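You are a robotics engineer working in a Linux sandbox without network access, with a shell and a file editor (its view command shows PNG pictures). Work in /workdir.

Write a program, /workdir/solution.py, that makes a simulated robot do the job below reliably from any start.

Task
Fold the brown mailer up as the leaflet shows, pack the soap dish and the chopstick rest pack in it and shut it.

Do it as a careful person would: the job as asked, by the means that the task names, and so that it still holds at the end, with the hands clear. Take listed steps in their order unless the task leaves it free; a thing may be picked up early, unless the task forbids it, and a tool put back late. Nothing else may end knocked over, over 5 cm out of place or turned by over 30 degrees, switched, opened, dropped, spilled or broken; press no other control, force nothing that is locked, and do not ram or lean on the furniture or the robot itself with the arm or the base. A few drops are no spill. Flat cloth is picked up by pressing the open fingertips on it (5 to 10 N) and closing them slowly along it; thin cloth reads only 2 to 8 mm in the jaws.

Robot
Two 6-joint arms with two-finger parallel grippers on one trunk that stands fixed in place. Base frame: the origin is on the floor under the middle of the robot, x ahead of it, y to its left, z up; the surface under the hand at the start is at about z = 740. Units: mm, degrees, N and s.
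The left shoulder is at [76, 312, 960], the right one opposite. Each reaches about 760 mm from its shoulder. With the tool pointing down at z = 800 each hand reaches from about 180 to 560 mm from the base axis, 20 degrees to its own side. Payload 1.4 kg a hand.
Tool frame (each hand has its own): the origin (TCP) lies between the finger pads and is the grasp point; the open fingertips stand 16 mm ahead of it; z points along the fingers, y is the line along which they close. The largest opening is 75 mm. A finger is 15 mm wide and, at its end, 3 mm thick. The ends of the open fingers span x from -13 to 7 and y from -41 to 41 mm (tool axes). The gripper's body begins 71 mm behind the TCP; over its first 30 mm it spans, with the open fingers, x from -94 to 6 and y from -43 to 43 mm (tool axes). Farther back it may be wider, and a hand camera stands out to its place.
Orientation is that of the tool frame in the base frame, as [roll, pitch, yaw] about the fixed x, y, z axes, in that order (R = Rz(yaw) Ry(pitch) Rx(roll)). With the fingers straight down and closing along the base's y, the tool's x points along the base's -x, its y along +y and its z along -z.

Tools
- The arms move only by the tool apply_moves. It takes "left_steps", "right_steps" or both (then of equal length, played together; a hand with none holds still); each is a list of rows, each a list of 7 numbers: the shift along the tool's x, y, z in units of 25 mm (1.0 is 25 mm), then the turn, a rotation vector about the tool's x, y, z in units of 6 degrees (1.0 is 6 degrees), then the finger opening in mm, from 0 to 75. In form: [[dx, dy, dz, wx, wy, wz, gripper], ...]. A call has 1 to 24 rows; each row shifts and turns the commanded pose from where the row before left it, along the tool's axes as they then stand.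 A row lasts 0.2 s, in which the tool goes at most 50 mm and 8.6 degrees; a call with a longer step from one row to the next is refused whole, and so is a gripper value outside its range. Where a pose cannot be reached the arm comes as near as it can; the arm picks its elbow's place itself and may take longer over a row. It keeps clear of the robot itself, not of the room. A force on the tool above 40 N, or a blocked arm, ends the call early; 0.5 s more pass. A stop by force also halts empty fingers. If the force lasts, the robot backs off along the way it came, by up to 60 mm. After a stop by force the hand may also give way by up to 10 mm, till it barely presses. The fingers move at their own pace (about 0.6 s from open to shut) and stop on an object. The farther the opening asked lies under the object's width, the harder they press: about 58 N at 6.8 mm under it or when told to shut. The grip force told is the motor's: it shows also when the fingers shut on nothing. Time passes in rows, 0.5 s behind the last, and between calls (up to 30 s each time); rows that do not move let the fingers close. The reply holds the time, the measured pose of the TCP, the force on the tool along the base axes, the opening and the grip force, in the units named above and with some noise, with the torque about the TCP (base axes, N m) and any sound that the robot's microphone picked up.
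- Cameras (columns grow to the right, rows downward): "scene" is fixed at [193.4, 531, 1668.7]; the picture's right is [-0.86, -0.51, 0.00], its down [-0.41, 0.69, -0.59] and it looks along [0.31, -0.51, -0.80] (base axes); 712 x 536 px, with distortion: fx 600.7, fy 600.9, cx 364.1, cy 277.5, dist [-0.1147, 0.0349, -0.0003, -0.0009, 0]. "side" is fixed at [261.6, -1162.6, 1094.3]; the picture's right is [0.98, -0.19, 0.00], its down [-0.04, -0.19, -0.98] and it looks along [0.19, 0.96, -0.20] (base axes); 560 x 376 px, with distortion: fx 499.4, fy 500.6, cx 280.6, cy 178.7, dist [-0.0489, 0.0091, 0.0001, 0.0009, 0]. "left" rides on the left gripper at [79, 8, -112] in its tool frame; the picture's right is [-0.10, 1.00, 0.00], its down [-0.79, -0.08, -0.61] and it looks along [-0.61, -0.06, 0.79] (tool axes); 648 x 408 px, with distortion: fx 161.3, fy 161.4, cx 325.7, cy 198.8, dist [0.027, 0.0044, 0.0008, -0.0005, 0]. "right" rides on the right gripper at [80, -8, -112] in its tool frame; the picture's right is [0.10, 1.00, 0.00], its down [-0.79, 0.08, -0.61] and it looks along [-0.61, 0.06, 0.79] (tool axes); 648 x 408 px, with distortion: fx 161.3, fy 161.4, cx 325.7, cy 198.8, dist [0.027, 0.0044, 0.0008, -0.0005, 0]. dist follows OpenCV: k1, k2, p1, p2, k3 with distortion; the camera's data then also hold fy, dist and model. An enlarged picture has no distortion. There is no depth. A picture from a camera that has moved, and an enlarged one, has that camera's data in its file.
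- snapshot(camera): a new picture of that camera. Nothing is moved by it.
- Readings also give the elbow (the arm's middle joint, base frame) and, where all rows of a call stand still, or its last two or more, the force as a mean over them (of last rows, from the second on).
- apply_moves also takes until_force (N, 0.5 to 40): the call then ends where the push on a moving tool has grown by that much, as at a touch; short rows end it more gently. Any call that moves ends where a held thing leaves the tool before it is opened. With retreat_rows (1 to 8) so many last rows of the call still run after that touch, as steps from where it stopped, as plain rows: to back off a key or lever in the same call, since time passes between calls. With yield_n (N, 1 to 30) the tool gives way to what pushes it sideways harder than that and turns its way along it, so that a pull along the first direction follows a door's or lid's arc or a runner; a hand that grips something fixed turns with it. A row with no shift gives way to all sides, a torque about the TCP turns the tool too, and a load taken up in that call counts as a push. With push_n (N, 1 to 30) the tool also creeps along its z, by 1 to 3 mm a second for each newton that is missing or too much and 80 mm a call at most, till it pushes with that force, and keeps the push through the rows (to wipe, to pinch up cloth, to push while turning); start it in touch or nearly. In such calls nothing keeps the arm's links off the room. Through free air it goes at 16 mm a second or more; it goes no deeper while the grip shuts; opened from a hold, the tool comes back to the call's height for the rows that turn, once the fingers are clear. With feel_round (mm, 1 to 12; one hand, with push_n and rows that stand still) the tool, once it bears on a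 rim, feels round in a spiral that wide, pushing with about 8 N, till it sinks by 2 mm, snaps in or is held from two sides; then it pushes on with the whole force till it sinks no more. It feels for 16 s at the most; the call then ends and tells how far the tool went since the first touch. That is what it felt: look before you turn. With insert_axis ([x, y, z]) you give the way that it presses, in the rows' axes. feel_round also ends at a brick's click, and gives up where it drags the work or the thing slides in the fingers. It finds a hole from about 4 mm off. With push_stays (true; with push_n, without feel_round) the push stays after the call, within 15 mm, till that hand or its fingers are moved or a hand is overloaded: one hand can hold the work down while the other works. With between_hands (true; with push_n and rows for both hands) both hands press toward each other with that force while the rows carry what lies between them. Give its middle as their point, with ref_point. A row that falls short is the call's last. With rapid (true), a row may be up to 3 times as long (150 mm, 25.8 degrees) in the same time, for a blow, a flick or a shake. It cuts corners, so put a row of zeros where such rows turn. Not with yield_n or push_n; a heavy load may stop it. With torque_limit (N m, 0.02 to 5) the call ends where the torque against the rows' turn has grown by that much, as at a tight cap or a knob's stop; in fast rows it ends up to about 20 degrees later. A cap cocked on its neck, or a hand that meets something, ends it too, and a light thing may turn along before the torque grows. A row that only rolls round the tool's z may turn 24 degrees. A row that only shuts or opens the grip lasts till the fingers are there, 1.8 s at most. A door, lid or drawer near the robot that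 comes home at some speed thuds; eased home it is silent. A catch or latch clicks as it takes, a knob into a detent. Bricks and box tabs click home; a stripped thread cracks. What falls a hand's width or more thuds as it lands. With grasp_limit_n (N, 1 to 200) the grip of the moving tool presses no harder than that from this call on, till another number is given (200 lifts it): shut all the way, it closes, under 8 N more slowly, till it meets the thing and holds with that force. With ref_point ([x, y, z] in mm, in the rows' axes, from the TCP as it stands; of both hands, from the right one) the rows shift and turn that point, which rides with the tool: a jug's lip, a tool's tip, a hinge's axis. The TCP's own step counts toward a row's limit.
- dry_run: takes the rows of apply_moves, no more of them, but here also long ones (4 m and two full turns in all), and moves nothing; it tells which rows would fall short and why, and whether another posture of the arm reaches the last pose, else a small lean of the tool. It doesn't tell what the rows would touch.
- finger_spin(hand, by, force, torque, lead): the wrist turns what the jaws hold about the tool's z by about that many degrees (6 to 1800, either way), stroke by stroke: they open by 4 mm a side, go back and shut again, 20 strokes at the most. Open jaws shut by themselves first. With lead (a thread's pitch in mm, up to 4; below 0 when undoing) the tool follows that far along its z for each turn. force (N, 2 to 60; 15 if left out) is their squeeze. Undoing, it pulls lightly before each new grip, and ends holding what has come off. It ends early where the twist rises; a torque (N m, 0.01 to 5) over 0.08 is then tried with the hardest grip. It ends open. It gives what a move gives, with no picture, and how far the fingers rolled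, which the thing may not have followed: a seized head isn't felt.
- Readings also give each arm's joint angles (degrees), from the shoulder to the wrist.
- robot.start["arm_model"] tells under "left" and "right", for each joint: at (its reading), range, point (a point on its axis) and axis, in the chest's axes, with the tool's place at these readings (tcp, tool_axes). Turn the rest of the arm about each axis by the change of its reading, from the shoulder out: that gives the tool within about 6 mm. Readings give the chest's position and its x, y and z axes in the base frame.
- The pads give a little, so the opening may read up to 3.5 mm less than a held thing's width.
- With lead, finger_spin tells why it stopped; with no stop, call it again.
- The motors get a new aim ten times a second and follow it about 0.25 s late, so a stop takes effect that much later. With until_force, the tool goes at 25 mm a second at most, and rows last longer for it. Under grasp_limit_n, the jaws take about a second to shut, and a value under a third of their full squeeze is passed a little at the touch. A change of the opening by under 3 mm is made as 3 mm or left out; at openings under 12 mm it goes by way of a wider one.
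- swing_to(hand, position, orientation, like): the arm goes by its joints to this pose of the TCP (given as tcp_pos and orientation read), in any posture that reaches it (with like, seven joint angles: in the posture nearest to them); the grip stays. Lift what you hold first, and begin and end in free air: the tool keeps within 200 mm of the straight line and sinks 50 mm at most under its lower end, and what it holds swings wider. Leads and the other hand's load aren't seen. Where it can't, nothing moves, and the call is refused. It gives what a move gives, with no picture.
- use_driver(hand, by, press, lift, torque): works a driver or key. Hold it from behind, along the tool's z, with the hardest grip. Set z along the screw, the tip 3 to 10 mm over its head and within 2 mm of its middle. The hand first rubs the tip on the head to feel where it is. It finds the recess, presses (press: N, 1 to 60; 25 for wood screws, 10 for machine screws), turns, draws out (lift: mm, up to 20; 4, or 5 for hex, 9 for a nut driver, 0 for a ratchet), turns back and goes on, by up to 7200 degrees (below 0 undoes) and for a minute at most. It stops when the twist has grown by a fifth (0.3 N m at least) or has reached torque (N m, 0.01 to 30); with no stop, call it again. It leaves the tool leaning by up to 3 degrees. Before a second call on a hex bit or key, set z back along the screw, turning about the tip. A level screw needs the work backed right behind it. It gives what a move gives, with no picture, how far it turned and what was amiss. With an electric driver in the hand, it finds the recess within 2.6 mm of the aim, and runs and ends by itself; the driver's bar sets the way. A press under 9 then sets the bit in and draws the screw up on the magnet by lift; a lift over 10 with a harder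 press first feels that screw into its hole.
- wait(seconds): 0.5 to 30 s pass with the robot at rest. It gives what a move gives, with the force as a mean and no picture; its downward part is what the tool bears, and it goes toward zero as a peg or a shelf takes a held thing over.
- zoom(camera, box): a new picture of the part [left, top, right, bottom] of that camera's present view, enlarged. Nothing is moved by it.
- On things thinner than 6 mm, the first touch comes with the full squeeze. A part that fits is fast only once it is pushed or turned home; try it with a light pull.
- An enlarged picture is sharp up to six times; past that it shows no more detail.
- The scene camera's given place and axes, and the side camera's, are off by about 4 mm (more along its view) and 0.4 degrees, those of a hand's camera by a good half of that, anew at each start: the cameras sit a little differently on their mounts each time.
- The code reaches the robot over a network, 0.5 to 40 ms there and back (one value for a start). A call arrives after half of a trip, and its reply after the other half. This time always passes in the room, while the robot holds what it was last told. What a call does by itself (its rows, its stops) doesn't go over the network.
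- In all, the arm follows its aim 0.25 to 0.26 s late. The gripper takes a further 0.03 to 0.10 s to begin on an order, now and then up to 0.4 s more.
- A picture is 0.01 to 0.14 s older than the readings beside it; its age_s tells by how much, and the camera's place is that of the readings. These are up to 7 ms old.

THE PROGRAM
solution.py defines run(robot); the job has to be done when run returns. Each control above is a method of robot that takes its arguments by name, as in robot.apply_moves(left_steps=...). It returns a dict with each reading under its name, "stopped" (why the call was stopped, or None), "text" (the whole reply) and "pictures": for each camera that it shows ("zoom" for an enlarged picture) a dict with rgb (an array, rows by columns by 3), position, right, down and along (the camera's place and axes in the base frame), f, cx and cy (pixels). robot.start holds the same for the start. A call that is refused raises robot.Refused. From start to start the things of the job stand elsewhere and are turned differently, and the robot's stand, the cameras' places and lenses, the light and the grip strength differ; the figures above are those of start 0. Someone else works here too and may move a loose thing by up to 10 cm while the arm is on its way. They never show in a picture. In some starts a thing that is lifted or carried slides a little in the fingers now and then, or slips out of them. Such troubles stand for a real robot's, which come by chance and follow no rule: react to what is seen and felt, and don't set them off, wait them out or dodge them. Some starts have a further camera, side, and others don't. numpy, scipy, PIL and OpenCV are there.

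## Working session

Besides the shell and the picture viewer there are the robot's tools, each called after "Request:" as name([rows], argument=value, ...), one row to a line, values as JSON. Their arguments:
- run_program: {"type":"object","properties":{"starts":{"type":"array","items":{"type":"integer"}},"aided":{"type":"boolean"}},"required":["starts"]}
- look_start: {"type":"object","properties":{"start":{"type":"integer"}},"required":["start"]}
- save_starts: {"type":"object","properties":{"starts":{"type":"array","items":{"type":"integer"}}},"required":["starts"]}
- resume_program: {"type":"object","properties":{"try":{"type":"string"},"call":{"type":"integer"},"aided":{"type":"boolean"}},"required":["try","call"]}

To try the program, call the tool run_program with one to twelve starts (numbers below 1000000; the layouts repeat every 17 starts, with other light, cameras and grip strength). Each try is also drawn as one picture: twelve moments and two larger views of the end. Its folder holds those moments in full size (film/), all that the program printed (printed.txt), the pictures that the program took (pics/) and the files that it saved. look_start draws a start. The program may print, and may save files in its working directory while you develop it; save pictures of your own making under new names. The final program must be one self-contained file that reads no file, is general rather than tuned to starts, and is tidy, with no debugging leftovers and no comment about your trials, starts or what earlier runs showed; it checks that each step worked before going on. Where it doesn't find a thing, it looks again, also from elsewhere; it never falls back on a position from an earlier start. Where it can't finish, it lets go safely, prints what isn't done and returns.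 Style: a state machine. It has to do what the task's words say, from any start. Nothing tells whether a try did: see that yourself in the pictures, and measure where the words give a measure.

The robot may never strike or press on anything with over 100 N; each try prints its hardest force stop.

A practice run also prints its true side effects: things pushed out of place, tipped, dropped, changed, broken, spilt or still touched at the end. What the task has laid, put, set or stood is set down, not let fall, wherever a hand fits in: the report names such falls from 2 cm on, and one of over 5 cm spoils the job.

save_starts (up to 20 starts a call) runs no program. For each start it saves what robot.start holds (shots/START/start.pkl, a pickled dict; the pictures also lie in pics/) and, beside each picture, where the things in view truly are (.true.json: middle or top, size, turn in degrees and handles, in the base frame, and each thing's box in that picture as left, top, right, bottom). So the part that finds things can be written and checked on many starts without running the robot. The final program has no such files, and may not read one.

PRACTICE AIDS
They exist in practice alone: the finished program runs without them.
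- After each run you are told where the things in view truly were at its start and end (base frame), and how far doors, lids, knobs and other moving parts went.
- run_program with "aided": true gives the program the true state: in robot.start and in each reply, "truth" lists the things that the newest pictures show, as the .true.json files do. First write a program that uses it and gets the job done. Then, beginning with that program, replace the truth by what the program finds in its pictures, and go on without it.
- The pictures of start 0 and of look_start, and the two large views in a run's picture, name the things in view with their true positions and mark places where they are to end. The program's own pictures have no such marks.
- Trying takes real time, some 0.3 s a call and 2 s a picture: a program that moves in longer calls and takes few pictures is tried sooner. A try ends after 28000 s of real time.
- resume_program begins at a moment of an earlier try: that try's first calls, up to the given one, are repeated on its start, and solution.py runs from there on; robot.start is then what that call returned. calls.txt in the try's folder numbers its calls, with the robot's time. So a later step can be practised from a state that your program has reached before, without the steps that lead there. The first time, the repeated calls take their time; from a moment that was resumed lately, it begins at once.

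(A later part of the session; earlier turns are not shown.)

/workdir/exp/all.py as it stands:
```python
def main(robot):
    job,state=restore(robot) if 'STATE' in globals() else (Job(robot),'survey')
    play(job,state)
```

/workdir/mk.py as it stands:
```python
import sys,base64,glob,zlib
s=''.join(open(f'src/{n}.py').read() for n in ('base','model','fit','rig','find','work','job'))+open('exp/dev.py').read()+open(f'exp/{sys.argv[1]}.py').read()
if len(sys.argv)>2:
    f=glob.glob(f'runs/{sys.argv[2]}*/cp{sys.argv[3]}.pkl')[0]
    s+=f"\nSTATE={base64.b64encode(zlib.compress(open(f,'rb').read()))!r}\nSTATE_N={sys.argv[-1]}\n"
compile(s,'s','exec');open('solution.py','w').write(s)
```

```bash
cd /workdir && ls && wc -l src/*.py exp/dev.py exp/all.py mk.py dry.py
```

```text
a.py
dry.py
exp
geo.py
mk.py
p
pics
rect.py
runs
shots
show.py
solution.py
src
start0
t2.py
t3.py
t4.py
tools.py
truthtab.py
  134 src/base.py
  125 src/find.py
  312 src/fit.py
  111 src/job.py
  100 src/model.py
  252 src/rig.py
  251 src/rig_old.py
  262 src/work.py
   77 exp/dev.py
    3 exp/all.py
    6 mk.py
   46 dry.py
 1679 total
```

```bash
cd /workdir && cat src/base.py src/model.py src/fit.py
```

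```text
import itertools
import math
import time

import cv2
import numpy as np
from scipy import ndimage, optimize
from scipy.spatial.transform import Rotation

HANDS = ("left", "right")
TABLE = 740.0
X, Y, Z = np.eye(3)


def vec(*a):
    return np.array(a, float)


def unit(v):
    v = np.asarray(v, float)
    return v / np.linalg.norm(v)


def rot(axis, deg):
    return cv2.Rodrigues(unit(axis) * math.radians(deg))[0]


def rotvec(R):
    """Rotation vector of R in degrees."""
    return np.degrees(Rotation.from_matrix(R).as_rotvec())


def from_rotvec(w):
    return cv2.Rodrigues(np.radians(np.asarray(w, float)))[0]


def frame(R=None, p=(0, 0, 0)):
    T = np.eye(4)
    if R is not None:
        T[:3, :3] = R
    T[:3, 3] = p
    return T


def inv(T):
    return frame(T[:3, :3].T, -T[:3, :3].T @ T[:3, 3])


def apply(T, pts):
    return np.asarray(pts, float) @ T[:3, :3].T + T[:3, 3]


def about(point, axis, deg):
    R = rot(axis, deg)
    return frame(R, np.asarray(point, float) - R @ point)


def blend(A, B, s):
    R = A[:3, :3] @ from_rotvec(s * rotvec(A[:3, :3].T @ B[:3, :3]))
    return frame(R, A[:3, 3] + s * (B[:3, 3] - A[:3, 3]))


def wrap(deg):
    return (deg + 180) % 360 - 180


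def sin(deg):
    return np.sin(np.radians(deg))


def cos(deg):
    return np.cos(np.radians(deg))


def atan2(y, x):
    return np.degrees(np.arctan2(y, x))


def yaw_of(T):
    return atan2(T[1, 0], T[0, 0])


def shifted(T, d):
    return frame(T[:3, :3], T[:3, 3] + d)


class Kinematics:
    """Forward and inverse kinematics of one arm, from the model that the robot gives."""

    USED = [0, 1, 3, 4, 5, 6]

    def __init__(self, start, hand):
        model = start["arm_model"][hand]
        self.side = 1 if hand == "right" else -1
        self.chest = frame(Rotation.from_matrix(np.array(start["chest axes"]).T).as_matrix(), start["chest position"])
        self.at, self.range, self.points, self.axes = (np.array(model[key], float)[self.USED]
                                                       for key in ("at", "range", "point", "axis"))
        self.tool = frame(Rotation.from_matrix(np.array(model["tool_axes"]).T).as_matrix(), model["tcp"])
        tool, points, _ = self.chain(vec(0, 0, 90, 90, 90, 0))
        tool, (self.base, self.shoulder, elbow, knuckle, roll, _) = inv(self.chest) @ tool, apply(inv(self.chest), points)
        self.upper, self.fore = np.linalg.norm(elbow - self.shoulder), np.linalg.norm(knuckle - elbow)
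        self.crook = atan2(knuckle[2] - elbow[2], knuckle[0] - elbow[0])
        self.link = knuckle[2] - roll[2]
        self.wrist = apply(inv(tool), knuckle - self.link * Z)

    def chain(self, q):
        """The tool's pose, and a point on each joint's axis with that axis."""
        T, points, axes = self.chest, [], []
        for p, a, d in zip(self.points, self.axes, q - self.at):
            points.append(apply(T, p))
            axes.append(T[:3, :3] @ unit(a))
            T = T @ about(p, a, d)
        return T @ self.tool, np.array(points), np.array(axes)

    def solve(self, T):
        """Joint angles for tool poses, and the degrees left to the nearest limit (below 0: out of reach)."""
        T = inv(self.chest) @ T
        x, z, wrist = T[..., :3, 0], T[..., :3, 2], T[..., :3, :3] @ self.wrist + T[..., :3, 3]
        out = (wrist - self.base) * (1, 1, 0)
        radius = np.linalg.norm(out, axis=-1)
        out = out / radius[..., None]
        pitch = atan2(np.sum(z * out, -1), z[..., 2]) % 360
        swing = -np.degrees(np.arcsin(np.sum(z * np.cross(Z, out), -1).clip(-1, 1)))
        axis = cos(pitch)[..., None] * out - sin(pitch)[..., None] * Z
        roll = atan2(np.sum(np.cross(axis, x) * z, -1), np.sum(axis * x, -1))
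        ahead = radius - (self.shoulder - self.base)[0] - self.link * sin(pitch)
        up = wrist[..., 2] - self.shoulder[2] - self.link * cos(pitch)
        stretch = (ahead ** 2 + up ** 2 - self.upper ** 2 - self.fore ** 2) / (2 * self.upper * self.fore)
        bend = np.degrees(np.arccos(stretch.clip(-1, 1)))
        lift = atan2(ahead, up) - atan2(self.fore * sin(bend), self.upper + self.fore * cos(bend))
        q = np.stack([self.side * atan2(out[..., 1], out[..., 0]), lift, bend + self.crook,
                      pitch - lift - bend - self.crook, 90 + self.side * swing, self.side * roll], -1)
        room = np.minimum(q - self.range[:, 0], self.range[:, 1] - q).min(-1)
        return q, np.minimum(room, (bend - 15) / 2)


# The mailer, in its own frame: x along its length, y toward the lid, z up from the table.
CARD = 2.8


def mirrored(points):
    return [(-u, v) for u, v in reversed(points)]


def make_panels():
    """name -> (parent, a point on the crease, the crease's axis, outline on the flat blank)."""
    def both(half):
        return half + mirrored(half)

    notch = [(10.4 * math.sin(a), -117.5 + 10.4 * math.cos(a)) for a in np.radians([15, 52, 90])]
    panels = {
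        "floor": (None, (0, 0), X, both([(98.3, -57.5), (98.3, 57.5)])),
        "front": ("floor", (0, -57.5), -X, both(notch + [(95.2, -117.5), (95.2, -57.5)])),
        "back": ("floor", (0, 57.5), X, both([(95.2, 57.5), (95.2, 117.6)])),
        "lid": ("back", (0, 117.6), X, both([(87.4, 117.6), (87.4, 229.6)])),
        "tuck": ("lid", (0, 229.3), X, both([(82.7, 229.6), (82.7, 261.5), (81.0, 270.0), (76.2, 277.1),
                                             (69.1, 281.8), (60.7, 283.5)])),
    }
    ear = [(95.2, 61.1), (144.6, 61.1), (148.6, 65.0), (148.6, 99.8), (123.9, 113.8), (95.2, 116.0)]
    tab = [(223.3, 19.6), (226.3, 21.6), (226.3, 39.0), (223.3, 41.0)]
    sides = {
        "front_ear": ("front", 95.0, [(u, -v) for u, v in reversed(ear)]),
        "back_ear": ("back", 95.0, ear),
        "outer": ("floor", 98.3, [(98.3, -57.5), (103.5, -59.0), (158.6, -59.0),
                                  (158.6, 59.0), (103.5, 59.0), (98.3, 57.5)]),
        "top": ("outer", 158.3, [(158.6, -55.2), (165.0, -55.0), (165.0, 55.0), (158.6, 55.2)]),
        "inner": ("top", 165.0, [(165.0, -55.0), (223.3, -51.8)] + [(u, -v) for u, v in reversed(tab)] + tab
                  + [(223.3, 51.8), (165.0, 55.0)]),
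        "wing": ("lid", 87.0, [(87.4, 120.9), (95.7, 122.3), (104.3, 126.3), (113.0, 133.0), (120.7, 141.6),
                               (129.0, 153.3), (138.3, 167.3), (138.3, 205.2), (87.4, 223.0)]),
    }
    for sign, tag in ((1, "R"), (-1, "L")):
        for name, (parent, u, outline) in sides.items():
            panels[name + tag] = (parent + tag if parent in sides else parent, (sign * u, 0), -sign * Y,
                                  outline if sign > 0 else mirrored(outline))
    return panels


PANELS = make_panels()
CREASES = [name for name in PANELS if name != "floor"]
FOLDS = [name for name in CREASES if not name.startswith("top")]
SLOTS = [[(a * 89.6, b * 18.3), (a * 89.6, b * 42.3), (a * 94.2, b * 42.3), (a * 94.2, b * 18.3)][::a * b]
         for a in (1, -1) for b in (1, -1)]


def panel_frames(angles):
    """For each panel, the motion that takes it from the flat blank to its folded place."""
    frames = {"floor": np.eye(4)}
    for name in CREASES:
        parent, point, axis, _ = PANELS[name]
        frames[name] = frames[parent] @ about(vec(*point, CARD / 2), axis, angles.get(name, 0.0))
    return frames


class View:
    """A picture with its camera."""

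    def __init__(self, picture):
        self.rgb = np.ascontiguousarray(picture["rgb"], np.uint8)
        axes = np.array([picture["right"], picture["down"], picture["along"]], float).T
        self.pose = frame(Rotation.from_matrix(axes).as_matrix(), picture["position"])
        self.f = vec(picture["f"], picture.get("fy", picture["f"]))
        self.c = vec(picture["cx"], picture["cy"])
        self.dist = np.array(picture.get("dist", np.zeros(5)), float)
        self.size = vec(self.rgb.shape[1], self.rgb.shape[0])
        self.covered = np.zeros(self.rgb.shape[:2], bool)
        self.given, self.pivot, self.offset = self.pose.copy(), self.pose[:3, 3].copy(), np.zeros(6)
        self.doubt = np.diag(vec(4, 4, 4, 0.4, 0.4, 0.4) ** 2)

    def distort(self, n):
        k1, k2, p1, p2, k3 = self.dist
        x, y = n[..., 0], n[..., 1]
        r = x * x + y * y
        g = 1 + r * (k1 + r * (k2 + r * k3))
        return np.stack([x * g + 2 * p1 * x * y + p2 * (r + 2 * x * x),
                         y * g + p1 * (r + 2 * y * y) + 2 * p2 * x * y], -1)

    def pixels(self, local):
        """Pixels of points given in the camera's own frame."""
        return self.distort(local[..., :2] / np.maximum(local[..., 2:], 1.0)) * self.f + self.c

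    def project(self, points):
        return self.pixels(apply(inv(self.pose), points))

    def rays(self, px):
        d = (np.asarray(px, float) - self.c) / self.f
        n = d.copy()
        for _ in range(25):
            n = n + 0.6 * (d - self.distort(n))
        return np.concatenate([n, np.ones_like(n[..., :1])], -1) @ self.pose[:3, :3].T

    def on_plane(self, px, z):
        r = self.rays(px)
        return self.pose[:3, 3] + r * ((z - self.pose[2, 3]) / r[..., 2:])


NAMES = list(PANELS)
RASTER_ORIGIN = vec(-240, -130)
FLAT = [15, 15, 0.01, 0.01, 0.01, 5]    # how far the pose of a mailer that lies on the table may be off


def make_raster():
    """The flat blank at 2 px a millimetre; each pixel holds its panel's number plus one."""
    raster = np.zeros((860, 960), np.uint8)
    shapes = [(PANELS[name][3], i + 1) for i, name in enumerate(NAMES)] + [(slot, 0) for slot in SLOTS]
    for outline, value in shapes:
        cv2.fillPoly(raster, [np.round((np.array(outline) - RASTER_ORIGIN) * 2).astype(np.int32)], value)
    return raster


RASTER = make_raster()


def panel_at(uv):
    """Number of the panel at these places of the flat blank, or -1."""
    ij = np.round((np.nan_to_num(uv).clip(-999, 999) - RASTER_ORIGIN) * 2).astype(int)
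    return RASTER[ij[..., 1].clip(0, RASTER.shape[0] - 1), ij[..., 0].clip(0, RASTER.shape[1] - 1)].astype(int) - 1


def make_rim():
    """Points along all outlines: panel, place, outward normal, and the panel beyond a crease (-1 at a cut)."""
    rows = []
    for i, name in enumerate(NAMES):
        for outline in [PANELS[name][3]] + (SLOTS if name == "floor" else []):
            corners = np.array(outline, float)
            for a, b in zip(corners, np.roll(corners, -1, 0)):
                count = int(np.linalg.norm(b - a) / 4 + 0.3)
                for s in (np.arange(count) + 0.5) / max(count, 1):
                    p, n = a + s * (b - a), unit([b[1] - a[1], a[0] - b[0]])
                    if panel_at(p + 1.2 * n) == i:
                        n = -n
                    rows.append([i, *p, *n, panel_at(p + 1.2 * n)])
    rows = np.array(rows)
    return rows[:, 0].astype(int), rows[:, 1:3], rows[:, 3:5], rows[:, 5].astype(int)


RIM_PANEL, RIM_AT, RIM_OUT, RIM_BEYOND = make_rim()


def carried_by(crease):
    """Which panels move when this crease is folded."""
    def moves(name):
        return name is not None and (name == crease or moves(PANELS[name][0]))
    return np.array([moves(name) for name in NAMES])


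CARRIED = {name: carried_by(name) for name in NAMES}


def hidden(points, own, frames, eye):
    """Which of the points lie behind another panel, seen from the eye."""
    out = np.zeros(len(points), bool)
    for i, T in enumerate(frames):
        back = inv(T)
        p, e = apply(back, points) - Z * CARD / 2, apply(back, eye) - Z * CARD / 2
        across = (p[:, 2] * e[2] < 0) & (own != i) & (np.abs(p[:, 2]) > 0.5)
        s = p[across, 2:] / (p[across, 2:] - e[2])
        out[across] |= panel_at((p[across] + s * (e - p[across]))[:, :2]) == i
    return out


def hand_hulls(grip):
    """Convex parts of a gripper in its tool frame."""
    def slab(x0, x1, y0, y1, z):
        return [(x, y, z) for x in (x0, x1) for y in (y0, y1)]

    parts = []
    for s in (1, -1):
        y = s * grip / 2
        levels = [slab(-6, 5, y, y + 3 * s, 16), slab(-13, 7, y, y + 7 * s, 0),
                  slab(-46, 7, y, y + 21 * s, -42), slab(-94, 7, y, y + 27 * s, -62), slab(-94, 7, y, y + 27 * s, -72)]
        parts += [a + b for a, b in zip(levels, levels[1:])]
    parts.append(slab(-94, 7, -45, 45, -70) + slab(-94, 7, -45, 45, -96))
    ring = [(-44 + 33 * math.cos(a), 33 * math.sin(a)) for a in np.radians(np.arange(0, 360, 45))]
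    parts.append([(x, y, z) for x, y in ring for z in (-96, -215)])
    return [np.array(part, float) for part in parts]


def chroma(rgb):
    log = np.log(rgb.astype(np.float32) + 6)
    return np.stack([log[..., 0] - log[..., 1], log[..., 1] - log[..., 2]], -1)


def sample(image, px):
    px = np.asarray(px, np.float32)
    return cv2.remap(image, px[..., 0], px[..., 1], cv2.INTER_LINEAR, borderMode=cv2.BORDER_REPLICATE)


def cover(view, hulls, margin):
    """Mark what these convex bodies hide in the view."""
    mask = np.zeros(view.rgb.shape[:2], np.uint8)
    for hull in hulls:
        local = apply(inv(view.pose), hull)
        near, far = local[local[:, 2] < 12], local[local[:, 2] >= 12]
        cuts = [a + (b - a) * (12 - a[2]) / (b[2] - a[2]) for a in near for b in far]
        if len(far):
            local = np.vstack([far] + cuts)
            n = local[:, :2] / local[:, 2:]
            scale = np.maximum(1, np.linalg.norm(n, axis=1, keepdims=True) / np.linalg.norm(view.c / view.f))
            px = view.distort(n / scale) * scale * view.f + view.c
            cv2.fillConvexPoly(mask, cv2.convexHull(np.round(px).astype(np.int32)), 1)
    view.covered |= cv2.dilate(mask, np.ones((2 * margin + 1,) * 2, np.uint8)) > 0


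def in_sight(view, points, border=4):
    """Pixels of the points, and which of them lie in the picture and clear of the robot."""
    local = apply(inv(view.pose), points)
    px = view.pixels(local)
    ok = (local[:, 2] > 15) & np.all((px > border) & (px < view.size - 1 - border), 1)
    ok &= np.all(np.abs(local[:, :2] * view.f / np.maximum(local[:, 2:], 1) + view.c - px) < 200, 1)
    ij = px[ok].round().astype(int)
    ok[ok] = ~view.covered[ij[:, 1], ij[:, 0]]
    return px, ok


class Mailer:
    """Where the mailer lies and how far each crease is folded."""

    def __init__(self, pose, angles=None):
        self.pose = pose.copy()
        self.angles = {name: 0.0 for name in CREASES}
        self.angles.update(angles or {})

    def copy(self, **angles):
        """The mailer with other angles; a wall's top strip bends along with its inner wall."""
        tops = {"top" + name[-1]: angle for name, angle in angles.items() if name.startswith("inner")}
        return Mailer(self.pose, {**self.angles, **tops, **angles})

    def frames(self):
        frames = panel_frames(self.angles)
        return np.array([self.pose @ frames[name] for name in NAMES])

    def hulls(self):
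        return [apply(T, [(u, v, z) for u, v in PANELS[name][3] for z in (0, CARD)])
                for name, T in zip(NAMES, self.frames())]

    @property
    def yaw(self):
        return yaw_of(self.pose)


def facing_points(frames, panels, uv, eye):
    """Points on the faces that the panels turn to the eye, and how squarely the eye sees them."""
    T = frames[panels]
    side = np.einsum("ni,ni->n", T[:, :3, 2], eye - T[:, :3, 3]) - CARD / 2
    local = np.column_stack([uv, np.where(side > 0, CARD, 0.0)])
    points = np.einsum("nij,nj->ni", T[:, :3, :3], local) + T[:, :3, 3]
    return points, np.abs(side) / np.linalg.norm(points - eye, axis=1)


GRID = np.stack(np.meshgrid(np.arange(-222.0, 225, 6), np.arange(-114.0, 283, 6)), -1).reshape(-1, 2)
GRID = GRID[np.all([panel_at(GRID + d) >= 0 for d in ((0, 0), (3, 0), (-3, 0), (0, 3), (0, -3))], 0)]
GRID_PANEL = panel_at(GRID)


def learn_card(view, mailer):
    """Take the card's colour from where the mailer should be, and rate each pixel by it."""
    smooth = cv2.GaussianBlur(view.rgb.astype(np.float32), (0, 0), 0.7)
    tint, light = chroma(smooth), smooth.mean(2)
    px, ok = in_sight(view, facing_points(mailer.frames(), GRID_PANEL, GRID, view.pose[:3, 3])[0])
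    ij = px[ok].round().astype(int)
    tints, lights = tint[ij[:, 1], ij[:, 0]], light[ij[:, 1], ij[:, 0]]
    brown = (tints[:, 0] > 0.04) & (tints[:, 1] > 0.17) & (lights > 35)
    centre, level = vec(0.22, 0.36), 130.0
    if brown.sum() > 20:
        centre, level = np.median(tints[brown], 0), np.percentile(lights[brown], 75)
    d = tint - centre
    d = np.where(d > 0, d / 2, d)
    view.card = (np.exp(-(np.sum(d * d, -1) / 0.13 ** 2) ** 2) * np.clip(light / level * 8 - 1.2, 0, 1)).astype(np.float32)
    view.tone = (np.sqrt(smooth / level)).astype(np.float32)


def rim_in_view(view, frames, panels):
    """The panels' outline points that the view should show: numbers, places, pixels, normals and weights."""
    eye = view.pose[:3, 3]
    points, square = facing_points(frames, RIM_PANEL, RIM_AT, eye)
    px, ok = in_sight(view, points)
    folded = np.einsum("ni,ni->n", frames[RIM_PANEL, :3, 2], frames[RIM_BEYOND, :3, 2]) < 0.7
    outside = np.einsum("ni,ni->n", frames[RIM_PANEL, :3, 2], eye - points) < 0
    ok &= panels[RIM_PANEL] & (square > 0.06) & ((RIM_BEYOND < 0) | (folded & outside))
    ok[ok] = ~hidden(points[ok], RIM_PANEL[ok], frames, eye)
    index = np.flatnonzero(ok)
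    points, px, R, out = points[ok], px[ok], frames[RIM_PANEL[ok], :3, :2], RIM_OUT[ok]
    along = view.project(points + np.einsum("nij,nj->ni", R, out[:, ::-1] * (1, -1))) - px
    outward = view.project(points + np.einsum("nij,nj->ni", R, out)) - px
    length = np.linalg.norm(along, axis=1) + 1e-9
    normal = along[:, ::-1] * (1, -1) / length[:, None]
    normal *= np.sign(np.sum(normal * outward, 1))[:, None]
    return index, points, px, normal, np.minimum(1.0, length)


def edge_strength(view, px, normal, reach):
    """How much each place along the normals looks like the end of a card face."""
    steps = np.arange(-reach - 3, reach + 3.01, 0.5)
    line = px[:, None] + steps[None, :, None] * normal[:, None]
    along = normal[:, None, ::-1] * (1, -1)
    tone = sum(sample(view.tone, line + s * along) for s in (-1.2, 0, 1.2)) / 3
    card = sample(view.card, line)
    free = sample((~view.covered).astype(np.float32), line)
    jump = np.linalg.norm(tone[:, 8:-4] - tone[:, 4:-8], axis=2)
    return steps[6:-6], jump, np.maximum(card[:, :-12], card[:, 2:-10]) * free[:, 12:] * free[:, :-12]


def match_edges(view, px, normal, reach):
    """Distance along each normal to the likeliest edge, and the trust in it."""
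    steps, jump, inside = edge_strength(view, px, normal, reach)
    peak = (jump >= np.roll(jump, 1, 1)) & (jump > np.roll(jump, -1, 1))
    peak[:, [0, -1]] = False
    score = peak * inside * np.clip((jump - 0.025) / 0.08, 0, 1)
    best = np.argmax(score * np.exp(-0.5 * (steps / (0.7 * reach)) ** 2), 1).clip(1, len(steps) - 2)
    rows = np.arange(len(px))
    a, b, c = jump[rows, best - 1], jump[rows, best], jump[rows, best + 1]
    shift = np.clip(0.5 * (a - c) / np.minimum(a - 2 * b + c, -1e-6), -1, 1)
    return steps[best] + 0.5 * shift, score[rows, best]


def twist(centre, x):
    """A small motion: a shift, and a turn in degrees about the centre."""
    R = from_rotvec(x[3:])
    return frame(R, centre - R @ centre + x[:3])


def fit_mailer(views, guess, slack, loose, reaches=(14, 14, 10, 10, 7, 5, 4, 3, 3), panels=CARRIED["floor"]):
    """Fit the mailer's pose, its loose creases and the cameras' poses to the edges in the views.

    slack holds how far the pose may be off (mm and degrees), loose the same for each crease, and
    view.doubt the covariance of each camera's pose. Returns the mailer; the views are corrected in place.
    """
    creases = list(loose)
    first = 6 + len(creases)
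    n = first + 6 * len(views)
    prior = np.zeros((n, n))
    prior[:first, :first] = np.diag(1 / np.r_[slack, [loose[c] for c in creases]] ** 2)
    for k, view in enumerate(views):
        prior[first + 6 * k:first + 6 * k + 6, first + 6 * k:first + 6 * k + 6] = np.linalg.inv(view.doubt)
    x = np.zeros(n)
    for k, view in enumerate(views):
        x[first + 6 * k:first + 6 * k + 6] = view.offset
    mailer = guess.copy()
    for reach in reaches:
        frames = mailer.frames()
        H, g = prior.copy(), -prior @ x
        found, sought = np.zeros(len(NAMES)), np.zeros(len(NAMES))
        for k, view in enumerate(views):
            index, points, px, normal, share = rim_in_view(view, frames, panels)
            if len(index) == 0:
                continue
            gap, trust = match_edges(view, px, normal, reach)
            slope = np.stack([np.sum((view.project(points + 0.1 * d) - px) * normal, 1) * 10 for d in (X, Y, Z)], 1)
            J = np.zeros((len(index), n))
            J[:, :3], J[:, 3:6] = slope, np.radians(np.cross(points - mailer.pose[:3, 3], slope))
            for j, name in enumerate(creases):
                T = frames[NAMES.index(name)]
                arm = points - apply(T, vec(*PANELS[name][1], CARD / 2))
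                swing = np.radians(np.cross(T[:3, :3] @ PANELS[name][2], arm))
                J[:, 6 + j] = np.sum(swing * slope, 1) * CARRIED[name][RIM_PANEL[index]]
            c = first + 6 * k
            J[:, c:c + 3], J[:, c + 3:c + 6] = -slope, -np.radians(np.cross(points - view.pivot, slope))
            noise = 0.7 + 0.3 * reach
            weight = share * trust / (1 + (gap / (0.25 * reach)) ** 2) / noise ** 2
            weight *= np.where(RIM_BEYOND[index] < 0, 1.0, 0.3)
            H += J.T @ (J * weight[:, None])
            g += J.T @ (weight * gap)
            good = share * (trust > 0.3) * (np.abs(gap) < 1.5)
            found += np.bincount(RIM_PANEL[index], good, len(NAMES))
            sought += np.bincount(RIM_PANEL[index], share, len(NAMES))
        x += np.linalg.solve(H, g)
        mailer = Mailer(twist(guess.pose[:3, 3], x[:6]) @ guess.pose, guess.angles)
        for j, name in enumerate(creases):
            mailer.angles[name] += x[6 + j]
        for k, view in enumerate(views):
            view.offset = x[first + 6 * k:first + 6 * k + 6].copy()
            view.pose = twist(view.pivot, view.offset) @ view.given
    mailer.spread = dict(zip(creases, np.sqrt(np.diag(np.linalg.inv(H)))[6:first]))
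    mailer.found, mailer.sought = dict(zip(NAMES, found)), dict(zip(NAMES, sought))
    mailer.quality = found.sum() / max(sought.sum(), 1.0)
    return mailer


def edge_support(view, mailer, panels):
    """How well the edges in the view bear out the outlines of these panels."""
    index, _, px, normal, share = rim_in_view(view, mailer.frames(), panels)
    if len(index) == 0:
        return 0.0
    gap, trust = match_edges(view, px, normal, 5)
    return float(np.sum(share * (trust * np.exp(-0.5 * (gap / 2.5) ** 2) - 0.3)))


def track(views, guess, unsure):
    """Fit the mailer near a guess; unsure tells for some creases by how many degrees the guess may be off."""
    def known(pending):
        return ~np.any([CARRIED[name] for name in pending] + [~CARRIED["floor"]], 0)

    pending = [name for name in CREASES if name in unsure]
    for view in views:
        learn_card(view, guess)
    mailer = fit_mailer(views, guess, FLAT, {}, (24, 18, 14, 10, 7, 5, 3), known(pending))
    while pending:
        name = pending.pop(0)
        panels = CARRIED[name] & known(pending)
        changes = np.arange(-2.5 * unsure[name], 2.51 * unsure[name], 1.5 if name.startswith(("inner", "back")) else 2.5)
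        options = [mailer.copy(**{name: guess.angles[name] + change}) for change in changes]
        scores = [sum(edge_support(view, option, panels) for view in views) for option in options]
        mailer = options[int(np.argmax(scores - (changes / unsure[name]) ** 2))]
    loose = {name: 4.0 if name in unsure else 1.5 for name in CREASES if not name.startswith("top")}
    return fit_mailer(views, mailer, [5, 5, 0.3, 0.2, 0.2, 2], loose, (7, 5, 4, 3, 3))
```

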